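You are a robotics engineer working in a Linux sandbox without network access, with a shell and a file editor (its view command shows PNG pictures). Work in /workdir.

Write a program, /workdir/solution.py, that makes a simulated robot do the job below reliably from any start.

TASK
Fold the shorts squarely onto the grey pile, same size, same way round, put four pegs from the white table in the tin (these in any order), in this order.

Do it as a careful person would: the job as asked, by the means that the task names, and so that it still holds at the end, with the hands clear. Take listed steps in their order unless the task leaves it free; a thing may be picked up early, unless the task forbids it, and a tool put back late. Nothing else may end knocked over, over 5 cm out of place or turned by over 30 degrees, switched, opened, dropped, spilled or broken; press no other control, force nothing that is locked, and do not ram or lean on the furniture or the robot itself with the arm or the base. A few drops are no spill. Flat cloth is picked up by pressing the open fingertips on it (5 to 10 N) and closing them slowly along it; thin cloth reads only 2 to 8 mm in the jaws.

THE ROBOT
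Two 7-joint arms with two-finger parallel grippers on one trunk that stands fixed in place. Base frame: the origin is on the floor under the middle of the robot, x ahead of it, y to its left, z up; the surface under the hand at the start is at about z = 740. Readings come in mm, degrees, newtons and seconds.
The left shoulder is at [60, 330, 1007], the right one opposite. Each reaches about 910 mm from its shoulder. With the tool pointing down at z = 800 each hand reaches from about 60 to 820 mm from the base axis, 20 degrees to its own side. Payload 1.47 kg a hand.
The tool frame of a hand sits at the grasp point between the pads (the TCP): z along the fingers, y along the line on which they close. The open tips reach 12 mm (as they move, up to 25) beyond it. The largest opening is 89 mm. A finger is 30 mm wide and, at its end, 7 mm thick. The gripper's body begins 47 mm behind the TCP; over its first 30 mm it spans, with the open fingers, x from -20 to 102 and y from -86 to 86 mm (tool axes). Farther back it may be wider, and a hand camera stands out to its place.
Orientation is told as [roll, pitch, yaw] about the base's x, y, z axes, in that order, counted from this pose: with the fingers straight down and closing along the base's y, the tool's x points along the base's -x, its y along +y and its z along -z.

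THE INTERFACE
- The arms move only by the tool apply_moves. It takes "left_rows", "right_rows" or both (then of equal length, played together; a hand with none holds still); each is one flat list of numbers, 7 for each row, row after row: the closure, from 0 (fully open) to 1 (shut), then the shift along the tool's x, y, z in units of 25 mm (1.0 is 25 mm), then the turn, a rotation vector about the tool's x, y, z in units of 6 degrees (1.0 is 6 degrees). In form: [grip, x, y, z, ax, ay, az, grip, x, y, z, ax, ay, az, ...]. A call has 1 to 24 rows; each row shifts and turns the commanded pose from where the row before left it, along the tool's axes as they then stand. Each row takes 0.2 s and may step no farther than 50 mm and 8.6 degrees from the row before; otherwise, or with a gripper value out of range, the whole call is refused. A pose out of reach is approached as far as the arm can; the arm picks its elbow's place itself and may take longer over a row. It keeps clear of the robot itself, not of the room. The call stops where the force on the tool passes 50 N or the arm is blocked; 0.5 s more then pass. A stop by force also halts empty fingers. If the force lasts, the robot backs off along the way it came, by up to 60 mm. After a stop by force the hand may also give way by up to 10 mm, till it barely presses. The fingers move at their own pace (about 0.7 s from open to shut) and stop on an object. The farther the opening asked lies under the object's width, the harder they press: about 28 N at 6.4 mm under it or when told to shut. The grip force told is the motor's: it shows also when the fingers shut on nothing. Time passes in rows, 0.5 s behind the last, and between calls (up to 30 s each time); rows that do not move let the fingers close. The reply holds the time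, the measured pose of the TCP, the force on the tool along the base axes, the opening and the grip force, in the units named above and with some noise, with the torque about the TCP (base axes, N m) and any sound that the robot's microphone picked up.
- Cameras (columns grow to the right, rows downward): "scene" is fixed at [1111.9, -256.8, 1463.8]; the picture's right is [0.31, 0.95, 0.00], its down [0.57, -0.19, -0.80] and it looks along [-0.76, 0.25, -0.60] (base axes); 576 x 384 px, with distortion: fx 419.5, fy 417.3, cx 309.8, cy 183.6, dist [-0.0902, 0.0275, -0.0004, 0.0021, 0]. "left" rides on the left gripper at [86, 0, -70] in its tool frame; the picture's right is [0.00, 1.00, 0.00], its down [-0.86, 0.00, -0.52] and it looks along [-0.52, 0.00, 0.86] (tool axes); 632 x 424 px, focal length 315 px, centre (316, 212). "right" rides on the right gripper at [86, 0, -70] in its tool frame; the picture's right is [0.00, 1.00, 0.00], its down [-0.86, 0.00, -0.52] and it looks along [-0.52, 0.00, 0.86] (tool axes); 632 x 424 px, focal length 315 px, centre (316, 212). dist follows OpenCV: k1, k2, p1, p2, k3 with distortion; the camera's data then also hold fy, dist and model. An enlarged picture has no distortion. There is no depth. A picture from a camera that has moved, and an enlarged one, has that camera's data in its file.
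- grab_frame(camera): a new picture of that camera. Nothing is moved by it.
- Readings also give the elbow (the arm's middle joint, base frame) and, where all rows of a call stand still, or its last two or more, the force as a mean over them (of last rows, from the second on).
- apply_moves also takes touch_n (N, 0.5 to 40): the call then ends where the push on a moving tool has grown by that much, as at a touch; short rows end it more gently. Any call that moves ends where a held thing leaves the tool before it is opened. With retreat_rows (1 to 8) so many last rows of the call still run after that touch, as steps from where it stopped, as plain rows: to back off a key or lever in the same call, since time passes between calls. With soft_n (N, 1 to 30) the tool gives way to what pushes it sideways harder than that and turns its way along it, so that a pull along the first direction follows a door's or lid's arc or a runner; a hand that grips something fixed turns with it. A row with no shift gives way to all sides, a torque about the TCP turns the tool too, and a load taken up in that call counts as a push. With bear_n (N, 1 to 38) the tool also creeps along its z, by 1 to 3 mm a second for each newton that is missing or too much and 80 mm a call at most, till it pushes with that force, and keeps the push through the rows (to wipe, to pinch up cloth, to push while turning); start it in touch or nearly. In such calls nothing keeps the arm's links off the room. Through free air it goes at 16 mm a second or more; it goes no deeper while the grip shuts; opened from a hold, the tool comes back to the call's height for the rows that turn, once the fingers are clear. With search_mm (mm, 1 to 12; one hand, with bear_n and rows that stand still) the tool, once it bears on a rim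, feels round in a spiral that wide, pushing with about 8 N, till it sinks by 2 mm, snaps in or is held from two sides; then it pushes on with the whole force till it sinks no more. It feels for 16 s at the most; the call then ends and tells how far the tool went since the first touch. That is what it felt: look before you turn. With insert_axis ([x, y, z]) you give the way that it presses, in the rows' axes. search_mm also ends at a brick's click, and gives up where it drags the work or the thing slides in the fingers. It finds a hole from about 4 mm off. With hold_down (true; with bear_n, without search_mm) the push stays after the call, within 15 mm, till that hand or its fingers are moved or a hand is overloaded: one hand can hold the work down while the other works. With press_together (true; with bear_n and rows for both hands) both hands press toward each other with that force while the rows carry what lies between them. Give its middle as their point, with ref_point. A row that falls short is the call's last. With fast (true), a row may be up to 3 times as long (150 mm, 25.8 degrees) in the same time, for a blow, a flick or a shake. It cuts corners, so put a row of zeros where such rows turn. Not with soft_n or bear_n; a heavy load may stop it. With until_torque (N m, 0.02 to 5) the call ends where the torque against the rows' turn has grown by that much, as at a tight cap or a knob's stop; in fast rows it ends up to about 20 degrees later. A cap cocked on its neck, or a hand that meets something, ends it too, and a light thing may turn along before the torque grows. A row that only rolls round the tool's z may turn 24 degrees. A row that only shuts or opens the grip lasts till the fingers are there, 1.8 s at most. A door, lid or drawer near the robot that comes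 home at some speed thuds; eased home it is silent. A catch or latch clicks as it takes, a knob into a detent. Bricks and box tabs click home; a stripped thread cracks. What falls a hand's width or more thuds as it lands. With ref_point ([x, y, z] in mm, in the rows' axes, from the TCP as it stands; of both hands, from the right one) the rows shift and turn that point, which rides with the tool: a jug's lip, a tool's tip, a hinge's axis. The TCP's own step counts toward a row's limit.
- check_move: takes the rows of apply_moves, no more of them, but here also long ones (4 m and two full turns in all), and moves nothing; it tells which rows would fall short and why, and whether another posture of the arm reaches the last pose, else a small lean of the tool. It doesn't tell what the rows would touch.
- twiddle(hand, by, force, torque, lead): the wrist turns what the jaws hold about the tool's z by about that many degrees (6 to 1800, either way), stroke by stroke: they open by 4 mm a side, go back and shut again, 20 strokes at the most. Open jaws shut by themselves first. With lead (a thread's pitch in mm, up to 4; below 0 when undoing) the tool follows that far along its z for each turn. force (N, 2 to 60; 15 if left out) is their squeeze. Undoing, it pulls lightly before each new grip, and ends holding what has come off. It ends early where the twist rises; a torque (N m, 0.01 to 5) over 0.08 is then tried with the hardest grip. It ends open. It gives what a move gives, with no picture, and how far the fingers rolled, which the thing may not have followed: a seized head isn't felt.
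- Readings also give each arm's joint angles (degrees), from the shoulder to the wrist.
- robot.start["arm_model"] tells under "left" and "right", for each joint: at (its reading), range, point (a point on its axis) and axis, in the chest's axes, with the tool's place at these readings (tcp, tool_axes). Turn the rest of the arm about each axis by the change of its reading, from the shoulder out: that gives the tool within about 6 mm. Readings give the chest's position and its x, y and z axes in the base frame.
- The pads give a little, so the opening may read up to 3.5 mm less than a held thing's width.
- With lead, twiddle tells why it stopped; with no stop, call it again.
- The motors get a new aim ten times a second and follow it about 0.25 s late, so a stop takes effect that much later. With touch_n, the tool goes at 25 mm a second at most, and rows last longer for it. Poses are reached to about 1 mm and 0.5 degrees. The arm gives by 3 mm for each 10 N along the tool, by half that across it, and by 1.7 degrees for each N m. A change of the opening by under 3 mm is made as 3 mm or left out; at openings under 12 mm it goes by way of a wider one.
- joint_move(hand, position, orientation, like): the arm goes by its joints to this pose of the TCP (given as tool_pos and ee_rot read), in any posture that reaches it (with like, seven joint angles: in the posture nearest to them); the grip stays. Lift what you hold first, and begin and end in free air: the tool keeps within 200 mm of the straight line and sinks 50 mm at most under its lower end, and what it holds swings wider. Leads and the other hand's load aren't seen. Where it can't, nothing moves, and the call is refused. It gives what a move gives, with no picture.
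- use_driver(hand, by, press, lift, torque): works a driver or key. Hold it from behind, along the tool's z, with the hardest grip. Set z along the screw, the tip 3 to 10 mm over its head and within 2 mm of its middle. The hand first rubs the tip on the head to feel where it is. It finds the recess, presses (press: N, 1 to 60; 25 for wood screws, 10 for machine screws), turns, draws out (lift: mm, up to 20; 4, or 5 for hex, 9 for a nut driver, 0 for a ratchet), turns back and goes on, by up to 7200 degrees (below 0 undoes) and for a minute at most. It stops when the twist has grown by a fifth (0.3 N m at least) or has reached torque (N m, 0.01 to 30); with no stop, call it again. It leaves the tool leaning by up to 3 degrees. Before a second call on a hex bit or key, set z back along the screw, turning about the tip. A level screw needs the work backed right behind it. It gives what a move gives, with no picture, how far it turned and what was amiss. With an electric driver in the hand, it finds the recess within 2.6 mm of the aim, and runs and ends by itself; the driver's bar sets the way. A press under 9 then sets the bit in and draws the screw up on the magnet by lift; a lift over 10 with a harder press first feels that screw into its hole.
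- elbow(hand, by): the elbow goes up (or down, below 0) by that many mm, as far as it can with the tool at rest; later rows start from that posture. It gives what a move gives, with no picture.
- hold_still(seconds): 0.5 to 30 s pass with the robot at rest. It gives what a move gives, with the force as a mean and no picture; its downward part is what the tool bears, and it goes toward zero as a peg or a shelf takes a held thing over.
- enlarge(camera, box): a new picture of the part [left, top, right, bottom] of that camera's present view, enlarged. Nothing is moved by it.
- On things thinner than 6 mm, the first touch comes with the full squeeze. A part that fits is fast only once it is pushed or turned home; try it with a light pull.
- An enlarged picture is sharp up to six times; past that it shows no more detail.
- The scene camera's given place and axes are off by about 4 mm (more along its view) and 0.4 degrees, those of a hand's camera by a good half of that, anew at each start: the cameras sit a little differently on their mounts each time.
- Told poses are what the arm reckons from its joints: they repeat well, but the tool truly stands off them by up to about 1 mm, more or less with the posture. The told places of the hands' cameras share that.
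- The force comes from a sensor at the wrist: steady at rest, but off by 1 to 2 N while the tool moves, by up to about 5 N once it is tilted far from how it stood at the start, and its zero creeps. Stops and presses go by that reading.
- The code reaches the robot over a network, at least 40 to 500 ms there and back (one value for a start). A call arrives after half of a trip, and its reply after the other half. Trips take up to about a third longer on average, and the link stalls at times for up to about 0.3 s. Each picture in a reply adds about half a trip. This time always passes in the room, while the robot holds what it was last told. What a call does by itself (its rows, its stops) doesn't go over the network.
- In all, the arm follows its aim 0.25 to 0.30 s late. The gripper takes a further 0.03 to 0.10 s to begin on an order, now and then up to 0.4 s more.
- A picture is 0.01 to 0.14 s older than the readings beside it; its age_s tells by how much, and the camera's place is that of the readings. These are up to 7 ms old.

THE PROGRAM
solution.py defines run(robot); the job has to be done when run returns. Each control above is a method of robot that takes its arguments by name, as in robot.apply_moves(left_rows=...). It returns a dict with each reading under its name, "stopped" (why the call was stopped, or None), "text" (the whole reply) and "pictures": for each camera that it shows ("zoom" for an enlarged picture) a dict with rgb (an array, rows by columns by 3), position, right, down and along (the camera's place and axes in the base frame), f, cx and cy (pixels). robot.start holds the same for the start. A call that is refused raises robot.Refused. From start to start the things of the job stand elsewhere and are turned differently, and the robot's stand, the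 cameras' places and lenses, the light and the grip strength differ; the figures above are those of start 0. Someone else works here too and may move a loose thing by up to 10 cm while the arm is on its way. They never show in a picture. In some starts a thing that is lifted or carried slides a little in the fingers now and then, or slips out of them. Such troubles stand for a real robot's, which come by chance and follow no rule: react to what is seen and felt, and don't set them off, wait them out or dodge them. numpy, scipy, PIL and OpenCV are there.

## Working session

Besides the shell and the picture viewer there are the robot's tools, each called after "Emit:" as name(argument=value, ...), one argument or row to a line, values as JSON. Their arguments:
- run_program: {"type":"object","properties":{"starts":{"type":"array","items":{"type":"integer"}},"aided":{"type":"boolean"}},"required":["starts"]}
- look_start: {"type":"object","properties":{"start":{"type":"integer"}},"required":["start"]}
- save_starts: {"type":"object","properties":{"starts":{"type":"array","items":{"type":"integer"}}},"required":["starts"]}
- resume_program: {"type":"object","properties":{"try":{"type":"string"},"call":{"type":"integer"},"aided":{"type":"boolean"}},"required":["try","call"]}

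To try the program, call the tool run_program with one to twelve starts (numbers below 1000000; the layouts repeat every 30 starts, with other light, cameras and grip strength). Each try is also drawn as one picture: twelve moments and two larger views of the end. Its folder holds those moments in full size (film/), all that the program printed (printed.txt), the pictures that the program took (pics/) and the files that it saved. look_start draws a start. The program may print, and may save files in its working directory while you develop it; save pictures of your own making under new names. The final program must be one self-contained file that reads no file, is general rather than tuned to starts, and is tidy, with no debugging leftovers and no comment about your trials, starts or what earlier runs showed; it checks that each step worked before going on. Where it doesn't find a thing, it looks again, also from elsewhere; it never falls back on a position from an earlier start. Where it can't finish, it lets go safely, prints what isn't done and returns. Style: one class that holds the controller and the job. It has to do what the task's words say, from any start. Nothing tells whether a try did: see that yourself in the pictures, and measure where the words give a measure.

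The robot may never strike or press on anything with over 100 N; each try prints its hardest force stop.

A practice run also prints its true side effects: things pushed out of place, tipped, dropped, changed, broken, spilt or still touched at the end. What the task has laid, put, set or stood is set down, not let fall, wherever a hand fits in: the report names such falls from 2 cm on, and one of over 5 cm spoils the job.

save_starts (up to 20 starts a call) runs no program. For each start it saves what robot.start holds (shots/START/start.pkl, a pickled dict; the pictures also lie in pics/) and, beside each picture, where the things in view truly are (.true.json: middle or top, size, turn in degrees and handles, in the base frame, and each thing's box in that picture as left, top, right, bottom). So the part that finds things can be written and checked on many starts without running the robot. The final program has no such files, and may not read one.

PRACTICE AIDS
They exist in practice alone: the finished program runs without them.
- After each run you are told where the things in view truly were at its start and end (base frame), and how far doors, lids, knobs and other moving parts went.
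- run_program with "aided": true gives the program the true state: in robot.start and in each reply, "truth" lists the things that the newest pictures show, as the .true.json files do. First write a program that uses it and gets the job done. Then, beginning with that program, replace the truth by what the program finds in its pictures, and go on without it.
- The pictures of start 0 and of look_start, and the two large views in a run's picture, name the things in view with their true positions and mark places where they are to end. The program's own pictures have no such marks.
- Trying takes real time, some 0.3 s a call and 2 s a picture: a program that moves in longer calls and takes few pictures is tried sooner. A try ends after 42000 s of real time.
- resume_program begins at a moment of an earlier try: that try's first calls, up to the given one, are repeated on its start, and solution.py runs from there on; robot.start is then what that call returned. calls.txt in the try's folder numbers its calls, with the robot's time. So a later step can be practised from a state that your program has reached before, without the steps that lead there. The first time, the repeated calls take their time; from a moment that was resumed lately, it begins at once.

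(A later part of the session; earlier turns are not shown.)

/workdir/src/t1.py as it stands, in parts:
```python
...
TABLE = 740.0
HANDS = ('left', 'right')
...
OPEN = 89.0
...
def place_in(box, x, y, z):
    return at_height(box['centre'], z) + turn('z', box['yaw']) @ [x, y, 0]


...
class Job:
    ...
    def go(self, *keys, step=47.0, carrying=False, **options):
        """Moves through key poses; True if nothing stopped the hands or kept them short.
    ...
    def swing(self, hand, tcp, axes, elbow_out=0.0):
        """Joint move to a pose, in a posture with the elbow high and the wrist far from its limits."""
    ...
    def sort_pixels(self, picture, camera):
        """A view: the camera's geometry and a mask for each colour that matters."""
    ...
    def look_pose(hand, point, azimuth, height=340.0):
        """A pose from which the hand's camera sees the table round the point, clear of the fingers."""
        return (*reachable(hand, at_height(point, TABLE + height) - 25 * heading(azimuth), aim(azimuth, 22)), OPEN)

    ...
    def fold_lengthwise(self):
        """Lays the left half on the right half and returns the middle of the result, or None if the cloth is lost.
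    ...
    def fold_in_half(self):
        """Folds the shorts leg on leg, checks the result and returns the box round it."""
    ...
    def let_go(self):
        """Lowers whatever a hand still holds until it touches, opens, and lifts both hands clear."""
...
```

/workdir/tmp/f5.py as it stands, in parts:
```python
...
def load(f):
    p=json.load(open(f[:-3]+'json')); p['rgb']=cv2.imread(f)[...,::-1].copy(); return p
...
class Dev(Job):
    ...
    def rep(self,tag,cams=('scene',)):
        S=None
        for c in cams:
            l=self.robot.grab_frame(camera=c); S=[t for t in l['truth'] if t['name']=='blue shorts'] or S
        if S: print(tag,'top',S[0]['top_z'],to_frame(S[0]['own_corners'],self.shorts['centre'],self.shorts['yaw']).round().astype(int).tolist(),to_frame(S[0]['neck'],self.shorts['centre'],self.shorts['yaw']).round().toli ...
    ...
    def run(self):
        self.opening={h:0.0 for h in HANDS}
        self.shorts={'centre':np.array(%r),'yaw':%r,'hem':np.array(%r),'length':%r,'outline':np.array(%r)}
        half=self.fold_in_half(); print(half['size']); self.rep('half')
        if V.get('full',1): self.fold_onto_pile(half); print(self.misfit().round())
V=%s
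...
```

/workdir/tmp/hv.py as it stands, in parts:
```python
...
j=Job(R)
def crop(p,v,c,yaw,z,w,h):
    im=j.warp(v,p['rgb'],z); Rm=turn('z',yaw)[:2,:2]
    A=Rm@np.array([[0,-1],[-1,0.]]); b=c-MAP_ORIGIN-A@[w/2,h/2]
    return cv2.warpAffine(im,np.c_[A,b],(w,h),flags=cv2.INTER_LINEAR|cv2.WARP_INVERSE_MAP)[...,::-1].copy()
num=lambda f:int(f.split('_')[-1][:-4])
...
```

View /workdir/tmp/a.png

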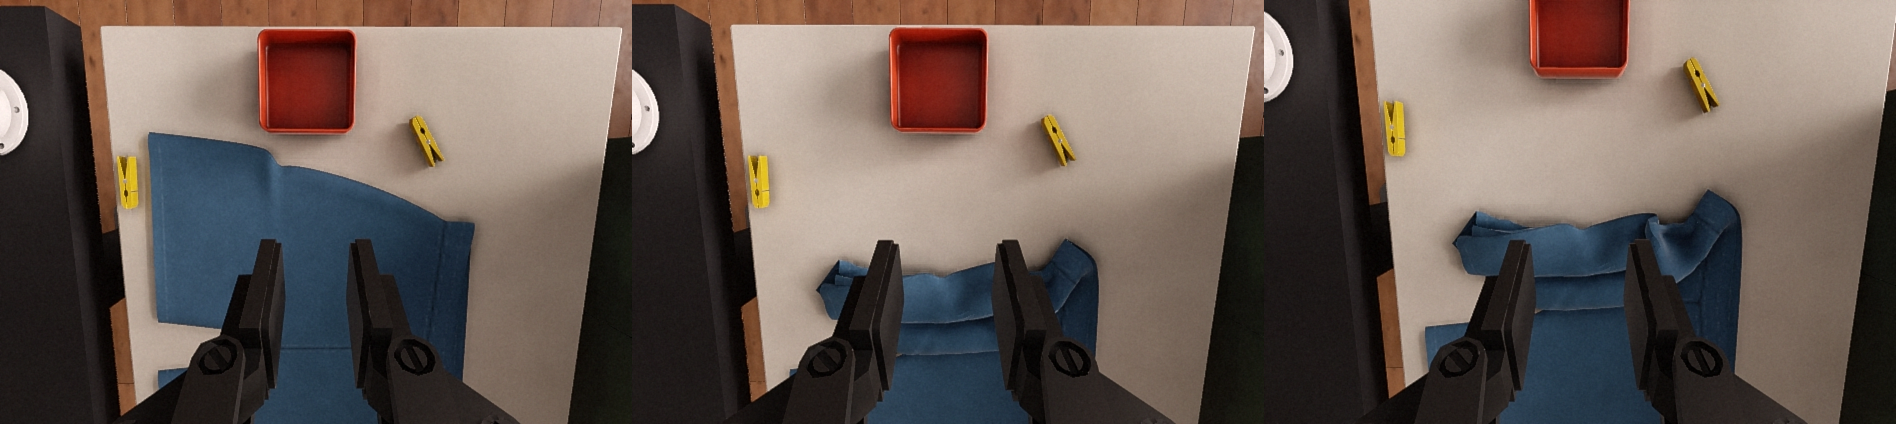

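```bash
cd /workdir && python - <<'EOF'
s=open('/workdir/tmp/f5.py').read()
s=s.replace("""        half=self.fold_in_half(); print""","""        if V.get('back'):
            self.fold_lengthwise(); self.let_go()
            middle=place_in(self.shorts,240,0,0)[:2]
            for hand,side in (('right',-1),('left',1)): self.swing(hand,*self.look_pose(hand,middle+[0,side*200],side*90)[:2])
            self.go({h:(None,None,OPEN) for h in HANDS}); self.rep('back',('left','right')); return
        half=self.fold_in_half(); print""")
open('/workdir/tmp/f5.py','w').write(s)
open('/workdir/tmp/bv.py','w').write('''exec(open('/workdir/tmp/hv.py').read().split('rows=[]')[0])
t=[]
for d in sorted(sum((glob.glob(f'runs/{a}_*') for a in sys.argv[1:]),[])):
  for f in sorted(glob.glob(d+'/rep_left*.pkl'),key=num):
    p,T,_=pickle.load(open(f,'rb')); v=j.sort_pixels(p,'left')
    q=pickle.load(open(f.replace('left','right').replace('_%d.'%num(f),'_%d.'%(num(f)+1)),'rb'))[0]; w=j.sort_pixels(q,'right')
    S=[x for x in T if x['name']=='blue shorts'][0]; c=np.array(S['neck'][:2])-[240,0]
    a=crop(p,v,c,0,TABLE+8,760,600); b=crop(q,w,c,0,TABLE+8,760,600); a[:,430:]=b[:,430:]
    x,y=S['own_corners'][0][:2]-c; cv2.circle(a,(int(380-y),int(300-x)),6,(0,0,255),1)
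    t.append(cv2.resize(a,None,fx=.8,fy=.8,interpolation=cv2.INTER_AREA))
while len(t)%3: t.append(t[0]*0)
cv2.imwrite('tmp/a.png',np.vstack([np.hstack(t[i:i+3]) for i in range(0,len(t),3)]))
''')
EOF
python tmp/f5.py runs/065_start162194 "dict(drop=1,limit=2.1,back=1)" src/t1.py
```

```text
resume at 29
```

Emit:
resume_program(
  try="065_start162194",
  call=29,
  aided=true,
)

```text
start 162194: the program ran to its end; ended at 89 s after 14 calls; force stops 1, the hardest at 50 N; side effects: none; picture: runs/078_start162194/film.png
truly, at the start (base frame, mm): blue shorts middle [463.0, 70.0, 742.0], its own corners (two of the hem, then the upper outer ends) [[225.0, 388.0, 745.0], [225.0, -248.0, 745.0], [705.0, -128.0, 746.0], [704.0, 265.0, 750.0]], the middle of its top edge [705.0, 70.0, 742.0], 100% lying open; peg middle [247.0, -280.0, 748.0], turned -13.0 degrees; peg tin top [460.0, 427.0, 744.0], turned -90.0 degrees; peg middle [211.0, 457.0, 748.0], turned 98.0 degrees; peg middle [239.0, -461.0, 748.0], turned 45.0 degrees; peg middle [293.0, 405.0, 748.0], turned -178.0 degrees; tin middle [460.0, 427.0, 763.0], turned -90.0 degrees; folded grey shorts middle [477.0, -402.0, 764.0], turned -88.0 degrees; folded grey shorts middle [482.0, -395.0, 748.0], turned -91.0 degrees
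truly, at the end (base frame, mm): blue shorts middle [478.0, 39.0, 747.0], its own corners (two of the hem, then the upper outer ends) [[277.0, 116.0, 744.0], [228.0, -243.0, 744.0], [703.0, -120.0, 745.0], [694.0, 274.0, 750.0]], the middle of its top edge [702.0, 79.0, 742.0], 76% lying open; peg middle [247.0, -280.0, 748.0], turned -13.0 degrees; peg tin top [463.0, 456.0, 744.0], turned -90.0 degrees; peg middle [211.0, 457.0, 748.0], turned 98.0 degrees; peg middle [239.0, -461.0, 748.0], turned 45.0 degrees; peg middle [293.0, 409.0, 748.0], turned 175.0 degrees; tin middle [463.0, 456.0, 762.0], turned -90.0 degrees; folded grey shorts middle [477.0, -402.0, 764.0], turned -88.0 degrees
truly, parts that move: kitchen scale tare button slides from 0 (shut) to 2 (open) mm: -0 at the start, -0 to -0 on the way, -0 at the end
dropped top 894.0 [[42, 35], [-5, -318], [469, -196], [457, -65]] [469.0, 3.0] [(2.4, 27.5), (0.0, 22.7)]
back top 789.0 [[44, 41], [-6, -317], [469, -196], [462, 198]] [469.0, 3.0] [(88.8, 0.0), (88.8, 0.1)]
```

```bash
cd /workdir && python tmp/f5.py runs/065_start162194 "dict(drop=7,limit=2.1,back=1)" src/t1.py
```

```text
resume at 29
```

Emit:
resume_program(
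  try="065_start162194",
  call=29,
  aided=true,
)

```text
start 162194: the program ran to its end; ended at 94 s after 15 calls; force stops 0; side effects: none; picture: runs/079_start162194/film.png
truly, at the start (base frame, mm): blue shorts middle [463.0, 70.0, 742.0], its own corners (two of the hem, then the upper outer ends) [[225.0, 388.0, 745.0], [225.0, -248.0, 745.0], [705.0, -128.0, 746.0], [704.0, 265.0, 750.0]], the middle of its top edge [705.0, 70.0, 742.0], 100% lying open; peg middle [247.0, -280.0, 748.0], turned -13.0 degrees; peg tin top [460.0, 427.0, 744.0], turned -90.0 degrees; peg middle [211.0, 457.0, 748.0], turned 98.0 degrees; peg middle [239.0, -461.0, 748.0], turned 45.0 degrees; peg middle [293.0, 405.0, 748.0], turned -178.0 degrees; tin middle [460.0, 427.0, 763.0], turned -90.0 degrees; folded grey shorts middle [477.0, -402.0, 764.0], turned -88.0 degrees; folded grey shorts middle [482.0, -395.0, 748.0], turned -91.0 degrees
truly, at the end (base frame, mm): blue shorts middle [491.0, 30.0, 745.0], its own corners (two of the hem, then the upper outer ends) [[435.0, -54.0, 764.0], [228.0, -243.0, 744.0], [703.0, -120.0, 745.0], [693.0, 274.0, 750.0]], the middle of its top edge [702.0, 79.0, 742.0], 73% lying open; peg middle [247.0, -280.0, 748.0], turned -13.0 degrees; peg tin top [463.0, 456.0, 744.0], turned -90.0 degrees; peg middle [211.0, 457.0, 748.0], turned 98.0 degrees; peg middle [239.0, -461.0, 748.0], turned 45.0 degrees; peg middle [293.0, 409.0, 748.0], turned 175.0 degrees; tin middle [463.0, 456.0, 762.0], turned -90.0 degrees; folded grey shorts middle [477.0, -402.0, 764.0], turned -88.0 degrees
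truly, parts that move: kitchen scale tare button slides from 0 (shut) to 2 (open) mm: -0 at the start, -0 to -0 on the way, -0 at the end
dropped top 811.0 [[1, -158], [-5, -318], [469, -196], [459, -136]] [469.0, 3.0] [(2.4, 27.9), (0.0, 20.3)]
back top 778.0 [[202, -129], [-6, -317], [469, -196], [461, 198]] [469.0, 3.0] [(88.8, 0.1), (88.8, 0.0)]
```

```bash
cd /workdir; python tmp/bv.py 078 079; grep -v '^      T' runs/079*/log.txt | cut -c1-210
```

```text
start None {}
   = side_grip [-20, 0, [615.4, 290.2, 743.0]]
   = corner_grip [85, 39, [246.5, 372.5, 743.0]]
[1] fold_lengthwise>take_edge t=62.2  | l [609,261,779] f=[0,0,0] gap=2.4 q=[-26,34,37,107,-26,48,5] | r [260,368,779] f=[0,0,-1] gap=8.7 q=[30,62,52,90,-82,21,36]
[2] fold_lengthwise t=65.6  | l [611,76,943] f=[0,0,0] gap=2.4 q=[-5,33,41,80,-22,75,19] | r [256,95,1063] f=[1,0,-1] gap=8.7 q=[-56,52,127,137,-45,42,40]
[3] fold_lengthwise t=70.6  | l [612,-64,800] f=[0,0,0] gap=2.4 q=[17,56,34,64,-30,68,38] | r [266,-148,826] f=[0,0,0] gap=14.4 q=[-94,21,151,155,-35,63,147]
[4] fold_lengthwise t=71.8  | r [266,-147,826] f=[0,0,0] gap=0.0 q=[-94,21,151,155,-35,63,147]
[5] fold_lengthwise>rep pic scene
[6] fold_lengthwise t=78.0  | l [611,111,923] f=[0,0,0] gap=2.4 q=[-10,31,42,87,-21,71,16] | r [259,143,1029] f=[0,0,0] gap=0.0 q=[-43,49,115,134,-56,36,30]
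[7] fold_lengthwise t=81.2  | l [611,274,742] f=[-1,-1,7] gap=2.4 q=[-24,37,33,107,-29,44,5] | r [259,375,741] f=[0,-6,13] gap=0.0 q=[32,67,49,86,-90,19,41]
[8] let_go t=82.4  | l [610,274,746] f=[0,0,0] gap=2.4 q=[-26,37,35,107,-30,45,5]
[9] let_go t=83.7  | l [610,275,746] f=[0,0,0] gap=34.5 q=[-26,37,35,107,-30,45,5]
[10] let_go t=85.3  | l [610,275,890] f=[0,0,0] gap=34.5 q=[-31,24,42,101,-18,62,-2] | r [258,375,879] f=[0,0,0] gap=0.0 q=[25,57,63,92,-73,30,28]
[11]  JM t=88.2  | r [473,-90,1073] f=[0,0,0] gap=0.0 q=[55,12,-19,81,-14,100,125]
[12]  JM t=91.5  | l [473,240,1073] f=[0,0,0] gap=34.5 q=[23,-5,1,102,-20,92,114]
[13]  t=93.2  | l [473,240,1073] f=[0,0,0] gap=88.8 q=[23,-5,1,102,-20,92,114] | r [473,-90,1072] f=[0,0,0] gap=88.8 q=[55,12,-19,81,-14,100,125]
[14] rep pic left
[15] rep pic right
```

View /workdir/tmp/a.png

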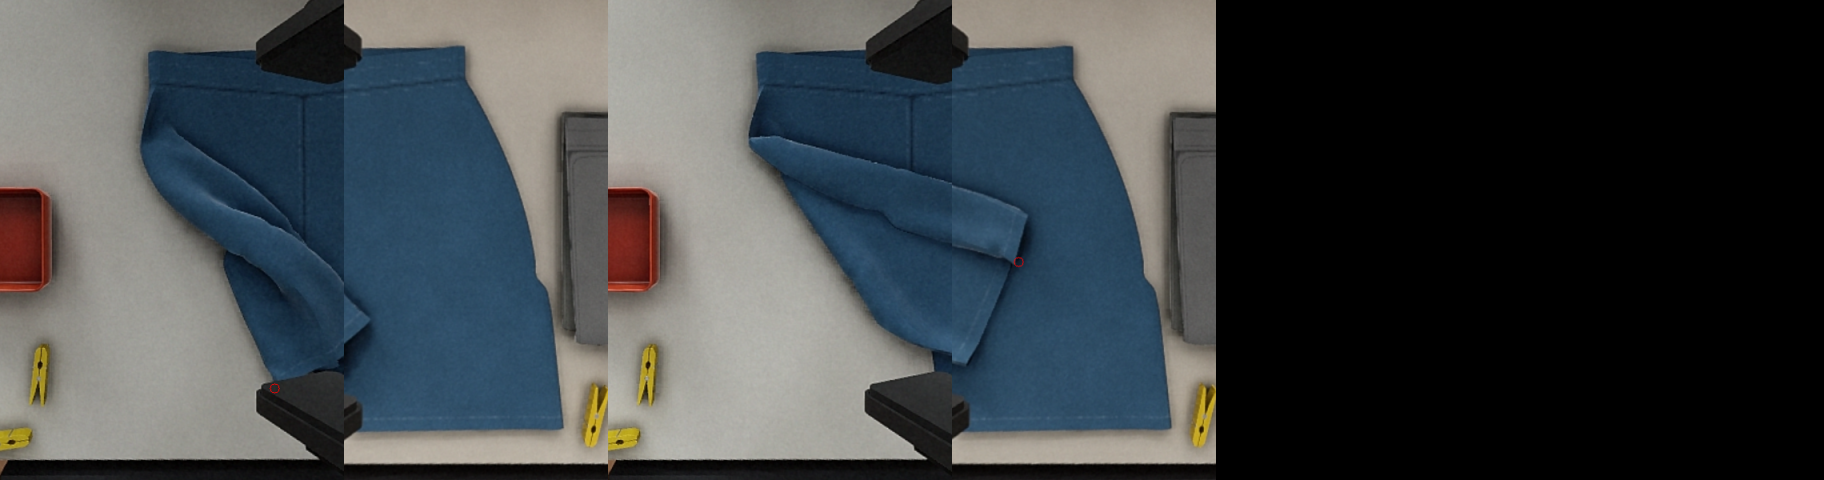

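```bash
cd /workdir; ls; ls src tmp; cp src/sol.py solution.py; sed -n 1,330p src/sol.py
```

```text
__pycache__
dev
pics
runs
shots
solution.py
src
start0
tmp
src:
build.py
fake.py
peek.py
sol.py
sol_t.py
sol_v1.py
sol_v10.py
sol_v11.py
sol_v12.py
sol_v2.py
sol_v3.py
sol_v4.py
sol_v5.py
sol_v6.py
sol_v7.py
sol_v8.py
sol_v9.py
t1.py
try.py
wrap.py
x1.py
x2.py
x_lay.py

tmp:
a.png
a1.png
a2.png
b.png
b.py
bv.py
c.py
cl.pkl
cr.pkl
e1.pkl
e3.pkl
ends.py
f0.pkl
f1.pkl
f1.py
f1.txt
f2.pkl
f2.py
f2.txt
f3.pkl
f3.py
f4.pkl
f4.py
f5.py
fake0.txt
fake1.txt
fake10.txt
fake11.txt
fake12.txt
fake122.txt
fake123.txt
fake13.txt
fake14.txt
fake15.txt
fake153.txt
fake16.txt
fake17.txt
fake18.txt
fake19.txt
fake2.txt
fake20.txt
fake21.txt
fake22.txt
fake23.txt
fake24.txt
fake25.txt
fake26.txt
fake27.txt
fake28.txt
fake29.txt
fake3.txt
fake32.txt
fake33.txt
fake4.txt
fake5.txt
fake6.txt
fake63.txt
fake7.txt
fake8.txt
fake9.txt
fake92.txt
fake93.txt
fk4963
g.py
gl.pkl
gr.pkl
guess.py
h.py
h0.pkl
h1.pkl
h2.pkl
h3.pkl
halves.pkl
hv.py
idx
last.py
lay.py
lay.txt
log.txt
m.py
m_right0.png
m_scene0.png
mine.py
mk5.py
mk6.py
mont.py
o.py
p1.py
p2.py
p3.py
q.py
q2.py
q3.py
q4.py
q5.py
r.py
r2.py
rel.py
res.py
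s.pkl
s.py
sl.py
summ.py
t1.pkl
t2.pkl
t3.pkl
u.py
u2.py
v.sh
v1.py
v2.py
v3.py
w.py
y.py
"""Folds the blue shorts onto the grey pile, then puts the four pegs in the tin.

Lengths are in mm and angles in degrees, in the robot's base frame. A pose is (TCP, tool axes).
"""
import itertools
import math
import re

import cv2
import numpy as np
from scipy.spatial.distance import cdist
from scipy.spatial.transform import Rotation

TABLE = 740.0
HANDS = ('left', 'right')
OTHER = {'left': 'right', 'right': 'left'}
SHOULDER = {'left': np.array([60.0, 330.0, 1007.0]), 'right': np.array([60.0, -330.0, 1007.0])}
TOOL_DOWN = np.diag([-1.0, 1.0, -1.0])
UP = np.array([0.0, 0.0, 1.0])
OPEN = 89.0
WRIST_BEHIND = 247.0                      # from the TCP back to the last wrist joint
WRIST_OFFSET = 76.0                       # from that joint across to the forearm
FULL_REACH = 925.0                        # from the shoulder to the fingertips
MAP_ORIGIN = np.array([0.0, -950.0])      # top views have one pixel for each mm
MAP_SIZE = (1150, 1750)
PEG_COUNT, PEG_HEIGHT = 4, 16.0
TIN_SIDE, TIN_HEIGHT, TIN_FLOOR = 120.0, 45.0, 4.0
HALF_SIZE = np.array([480.0, 320.0])      # the shorts once they lie leg on leg
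PILE_TOP = TABLE + 33
PILE_SIZE = np.array([272.0, 310.0])      # crease to waistband, and across
PILE_SHAPE = np.array([(-141, 157), (143, 153), (132, -38), (96, -39), (63, -55), (62, -133), (49, -134),
                       (47, -150), (-31, -144), (-100, -135), (-143, -117)], float)


def turn(axis, angle):
    return Rotation.from_euler(axis, angle, degrees=True).as_matrix()


def aim(azimuth, lean=0.0):
    """Tool axes with the fingers leaning toward the azimuth and the camera on that side."""
    return Rotation.from_euler('zyz', [180, -lean, azimuth], degrees=True).as_matrix() @ TOOL_DOWN


def heading(azimuth):
    return np.array([math.cos(math.radians(azimuth)), math.sin(math.radians(azimuth)), 0.0])


def azimuth_of(vector):
    return math.degrees(math.atan2(vector[1], vector[0]))


def wrap(angle, period=360.0):
    return (angle + period / 2) % period - period / 2


def at_height(point, z):
    return np.array([point[0], point[1], z], float)


def tip_offset(axes):
    """From the TCP to the lowest point of the fingertips."""
    return 25 * axes[:, 2] - 12 * np.clip(axes[2, 0] / 0.17, -1, 1) * axes[:, 0]


def tip_pose(tip, axes):
    return np.asarray(tip, float) - tip_offset(axes), axes


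def stretch(hand, tcp, axes):
    """The distance from shoulder to wrist that a pose needs."""
    joint = tcp - WRIST_BEHIND * axes[:, 2] - SHOULDER[hand]
    along = joint @ axes[:, 2]
    return math.hypot(along, math.sqrt(max(joint @ joint - along ** 2, 0)) - WRIST_OFFSET)


def bearing_and_spin(hand, tcp, axes):
    """The direction from the shoulder to a pose, and how far the camera's side is turned away from it."""
    bearing = azimuth_of(tcp - SHOULDER[hand])
    return bearing, wrap(azimuth_of(axes[:, 1]) + 90 - bearing)


def least_lean(hand, tip, azimuth):
    return next((lean for lean in range(0, 60, 2) if stretch(hand, *tip_pose(tip, aim(azimuth, lean))) < 636), 60)


def reachable(hand, point, axes, near=250.0, far=630.0):
    """The pose that holds the point between the fingertips, leaning as little as the arm allows."""
    point = np.asarray(point, float)
    ray = (point - SHOULDER[hand]) / np.linalg.norm(point - SHOULDER[hand])
    hinge = np.cross(axes[:, 2], ray)
    hinge /= np.linalg.norm(hinge)
    if stretch(hand, point - 22 * axes[:, 2], axes) > far:
        leans = np.arange(0, max(math.degrees(math.acos(axes[:, 2] @ ray)) - 17, 1))
    else:
        leans = -np.arange(50)
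    for lean in leans:
        leant = Rotation.from_rotvec(hinge * lean, degrees=True).as_matrix() @ axes
        if near <= stretch(hand, point - 22 * leant[:, 2], leant) <= far:
            break
    return point - 22 * leant[:, 2], leant


def outlines(mask, least_area):
    """Outlines of the patches in a top view as base-frame points, the largest first."""
    found = cv2.findContours(mask, cv2.RETR_EXTERNAL, cv2.CHAIN_APPROX_NONE)[0]
    found = sorted((c for c in found if cv2.contourArea(c) >= least_area), key=cv2.contourArea, reverse=True)
    return [c[:, 0] + MAP_ORIGIN for c in found]


def to_frame(points, centre, yaw):
    return (np.asarray(points, float)[..., :2] - centre[:2]) @ turn('z', yaw)[:2, :2]


def box_around(points, yaw):
    """The box at this yaw that holds an outline: centre, yaw, size and the outline itself."""
    local = to_frame(points, np.zeros(2), yaw)
    low, high = np.percentile(local, [0.5, 99.5], axis=0)
    return {'centre': turn('z', yaw)[:2, :2] @ (low + high) / 2, 'yaw': yaw, 'size': high - low, 'outline': points}


def square_yaw(points, around):
    """The yaw that stands square to the two ends of an outline."""
    def sharpness(yaw):
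        along = points @ heading(yaw)[:2]
        return (np.convolve(np.bincount((along - along.min()).astype(int)), np.hanning(11)) ** 2).sum()
    return max(around + np.arange(-15, 15.1, 0.25), key=sharpness)


def place_in(box, x, y, z):
    return at_height(box['centre'], z) + turn('z', box['yaw']) @ [x, y, 0]


def box_distance(box, points):
    return np.linalg.norm(np.maximum(np.abs(to_frame(points, box['centre'], box['yaw'])) - box['size'] / 2, 0), axis=-1)


class Job:
    """The controller of both arms, what their cameras find, and the job itself."""

    def __init__(self, robot):
        self.robot = robot
        self.state = robot.start
        self.opening = {hand: OPEN for hand in HANDS}
        self.shorts = self.pile = self.tin = None
        self.pegs, self.misses, self.in_tin = [], [], 0

    # ---------------------------------------------------------------- moving

    def tcp(self, hand):
        return np.array(self.state[hand + '_tool_pos'], float)

    def axes(self, hand):
        return Rotation.from_euler('xyz', self.state[hand + '_ee_rot'], degrees=True).as_matrix() @ TOOL_DOWN

    def tip(self, hand):
        return self.tcp(hand) + tip_offset(self.axes(hand))

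    def gap(self, hand):
        return self.state[hand + '_finger_gap']

    def holds(self, hand, thickness=0.8):
        return self.opening[hand] == 0 and thickness < self.gap(hand) < 30

    def force(self, hand):
        return np.array(self.state[hand + '_ft_force'], float)

    def shifted(self, hand, shift):
        axes = self.axes(hand)
        return reachable(hand, self.tcp(hand) + 22 * axes[:, 2] + shift, axes, 190, 640)

    def go(self, *keys, step=47.0, carrying=False, **options):
        """Moves through key poses; True if nothing stopped the hands or kept them short.

        A key maps hands to (TCP, axes, opening), cut short or with None for what stays as it is,
        and may ask under 'rows' for at least that many rows.
        """
        hands = [hand for hand in HANDS if any(hand in key for key in keys)]
        way = [{hand: (self.tcp(hand), self.axes(hand), self.opening[hand]) for hand in hands}]
        for key in keys:
            spans, count = {}, key.get('rows', 1)
            for hand, begin in way[-1].items():
                end = [old if new is None else new for old, new in itertools.zip_longest(begin, key.get(hand, ()))]
                shift, spin = end[0] - begin[0], Rotation.from_matrix(begin[1].T @ end[1]).as_rotvec()
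                spans[hand] = (*begin, shift, spin, end[2] - begin[2])
                count = max(count, np.linalg.norm(shift) / step, math.degrees(np.linalg.norm(spin)) / 8.2)
            for part in np.linspace(0, 1, math.ceil(count) + 1)[1:]:
                way.append({hand: (tcp + part * shift, axes @ Rotation.from_rotvec(part * spin).as_matrix(),
                                   opening + part * change)
                            for hand, (tcp, axes, opening, shift, spin, change) in spans.items()})
        while len(way) > 1:
            batch = way[:25]
            self.state = self.robot.apply_moves(**{hand + '_rows': self.rows(hand, batch) for hand in hands}, **options)
            stop = self.state['stopped'] or ''
            row = re.search(r'row (\d+)', stop)
            done = min(int(row.group(1)), len(batch) - 1) if row else len(batch) - 1
            self.opening.update({hand: batch[done][hand][2] for hand in hands})
            if 'left the tool' in stop and not carrying:
                here = {hand: (self.tcp(hand), self.axes(hand)) for hand in hands}
                return self.go(here, *way[done:], step=step, **options)
            if stop or self.shortfall() > 12:
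                return False
            way = way[done:]
        return True

    @staticmethod
    def rows(hand, way):
        numbers = []
        for before, after in zip(way, way[1:]):
            (tcp, axes, _), (next_tcp, next_axes, opening) = before[hand], after[hand]
            spin = Rotation.from_matrix(axes.T @ next_axes).as_rotvec(degrees=True)
            numbers += [np.clip(1 - opening / OPEN, 0, 1), *axes.T @ (next_tcp - tcp) / 25, *spin / 6]
        return [float(number) for number in numbers]

    def shortfall(self):
        notes = ' '.join(str(value) for name, value in self.state.items() if 'reach' in name)
        return max(map(float, re.findall(r'short by ([0-9.]+) mm', notes)), default=0.0)

    def swing(self, hand, tcp, axes, elbow_out=0.0):
        """Joint move to a pose, in a posture with the elbow high and the wrist far from its limits."""
        side = 1 if hand == 'right' else -1
        bearing, spin = bearing_and_spin(hand, tcp, axes)
        posture = [side * bearing - 0.8 * elbow_out, 25 + 0.3 * elbow_out, elbow_out, 100, -0.5 * elbow_out, 70,
                   -side * spin]
        orientation = Rotation.from_matrix(axes @ TOOL_DOWN).as_euler('xyz', degrees=True)
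        try:
            self.state = self.robot.joint_move(hand=hand, position=tcp.tolist(), orientation=orientation.tolist(),
                                               like=posture)
        except self.robot.Refused:
            return False
        return np.linalg.norm(self.tcp(hand) - tcp) < 10

    def carry(self, hand, tcp, axes):
        """A straight move at an easy pace, so that a thing that slips out doesn't fly far."""
        poses = (self.tcp(hand), self.axes(hand)), (tcp, axes)
        ends = [[*pose[0] + 22 * pose[1][:, 2], sum(bearing_and_spin(hand, *pose))] for pose in poses]
        between = [{hand: reachable(hand, key[:3], aim(key[3]))} for key in np.linspace(*ends, 5)[1:-1]]
        far = np.linalg.norm(tcp - self.tcp(hand)) > 100
        return self.go(*(between if far else []), {hand: (tcp, axes)}, step=32, carrying=True)

    def travel(self, hand, tcp, axes, elbow_out=0.0):
        """Takes a hand through free air to a pose; an empty one goes by a joint move where it can."""
        return (self.holds(hand) and self.carry(hand, tcp, axes)
                or self.swing(hand, tcp, axes, elbow_out) or self.go({hand: (tcp, axes)}))

    def pinch(self, grips, force, rows, inner_stays):
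        """Presses the open fingertips on the cloth and closes them along it; grips: hand -> (middle, axes, opening)."""
        def above(height):
            return {hand: (*tip_pose(middle + height * UP, axes), opening)
                    for hand, (middle, axes, opening) in grips.items()}

        if not (self.go(above(35)) and self.go(above(4), step=25)):
            return
        still = {hand: () for hand in grips}
        self.go({**still, 'rows': 4}, bear_n=force)
        shut = {hand: (self.tcp(hand) + inner_stays * (opening / 2 - 3) * axes[:, 1], None, 0.0)
                for hand, (_, axes, opening) in grips.items()}
        self.go({**shut, 'rows': rows}, still, bear_n=force)

    # ---------------------------------------------------------------- seeing

    def look(self, camera):
        return self.sort_pixels(self.robot.grab_frame(camera=camera)['pictures'][camera], camera)

    def sort_pixels(self, picture, camera):
        """A view: the camera's geometry and a mask for each colour that matters."""
        lens = np.array([[picture['f'], 0, picture['cx'] - 0.5],
                         [0, picture.get('fy', picture['f']), picture['cy'] - 0.5], [0, 0, 1]])
        rgb = np.asarray(picture['rgb'], np.uint8)
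        if picture.get('dist') is not None:
            rgb = cv2.undistort(rgb, lens, np.array(picture['dist'], float))
        rgb = cv2.GaussianBlur(rgb, (0, 0), 0.8).astype(np.float32) + 1
        clear = np.ones(rgb.shape[:2], np.uint8)
        if camera in HANDS:
            for finger in self.finger_shapes(self.gap(camera)):
                pixels = finger @ lens.T
                cv2.fillConvexPoly(clear, cv2.convexHull((pixels[:, :2] / pixels[:, 2:]).astype(np.int32)), 0)
        level = rgb.mean(axis=2)
        plain = (np.ptp(rgb, axis=2) < 0.25 * level) & (clear > 0) & (rgb.max(axis=2) < 250)
        pale = plain & (level >= np.percentile(level[plain], 70)) if plain.any() else level > 0
        white = np.median(rgb[pale], axis=0)
        red, green, blue = np.moveaxis(rgb / white, 2, 0)
        level = (red + green + blue) / 3
        tint = np.ptp(rgb / white, axis=2) / level
        masks = {'blue': (blue > 1.35 * red) & (green > 1.1 * red) & (blue - red > 0.1),
                 'yellow': (green > 1.9 * blue) & (red > 1.9 * blue) & (green > 0.72 * red) & (green > 0.3),
                 'red': (red > 2.0 * green) & (red > 2.0 * blue) & (red > 0.2),
                 'plain': (tint < 0.25) & (level > 0.12) & (clear > 0),
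                 'dull': (tint < 0.45) & (level > 0.12)}
        view = {name: mask.astype(np.uint8) * 255 for name, mask in masks.items()}
        view['clear'], view['level'] = clear * 255, np.log(level)
        view['matrix'] = lens @ np.array([picture['right'], picture['down'], picture['along']], float)
        view['position'] = np.array(picture['position'], float)
        return view

    @staticmethod
    def finger_shapes(gap):
        """The corners of both fingers with their linkage, in the axes of the hand's camera."""
        camera = np.array([[0, 1, 0], [-0.857, 0, -0.515], [-0.515, 0, 0.857]])
        tip = 26 - 14 * (gap / OPEN) ** 2
        levels = ((tip, 16, 9), (tip - 45, 17, 16), (-40, 20, 30))
        for side in (1, -1):
            corners = [(x * half, side * (gap / 2 + y), z) for z, half, thick in levels
                       for x in (1, -1) for y in (-2, thick)]
            yield (np.array(corners) - [86, 0, -70]) @ camera.T

    @staticmethod
    def warp(view, image, z):
        """An image of a view as it would look from straight above if all of it lay at height z."""
        plane = np.column_stack([(1, 0, 0), (0, 1, 0), at_height(MAP_ORIGIN, z) - view['position']])
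        return cv2.warpPerspective(image, view['matrix'] @ plane, MAP_SIZE,
                                   flags=cv2.INTER_LINEAR | cv2.WARP_INVERSE_MAP)

    def top_view(self, view, mask, z):
        return (self.warp(view, mask, z) > 127).astype(np.uint8)

    def solids(self, view, colour, height):
        """Boxes round the footprints of the upright things of one colour that stand on the table."""
        mask = cv2.morphologyEx(view[colour], cv2.MORPH_CLOSE, np.ones((7, 7), np.uint8))
        boxes = []
        for contour in cv2.findContours(mask, cv2.RETR_EXTERNAL, cv2.CHAIN_APPROX_SIMPLE)[0]:
            if cv2.contourArea(contour) < 25:
                continue
            patch = cv2.fillConvexPoly(np.zeros_like(mask), cv2.convexHull(contour), 255)
            rim = (cv2.dilate(patch, np.ones((15, 15), np.uint8)) > patch) & (view['clear'] > 0)
            if (view['dull'] | view['blue'])[rim].sum() < 0.35 * 255 * rim.sum():
                continue
            base = self.top_view(view, patch, TABLE + 2) & self.top_view(view, patch, TABLE + height - 2)
            for outline in outlines(base, 150)[:1]:
                centre, size, yaw = cv2.minAreaRect(outline.astype(np.float32))
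                if size[0] < size[1]:
```

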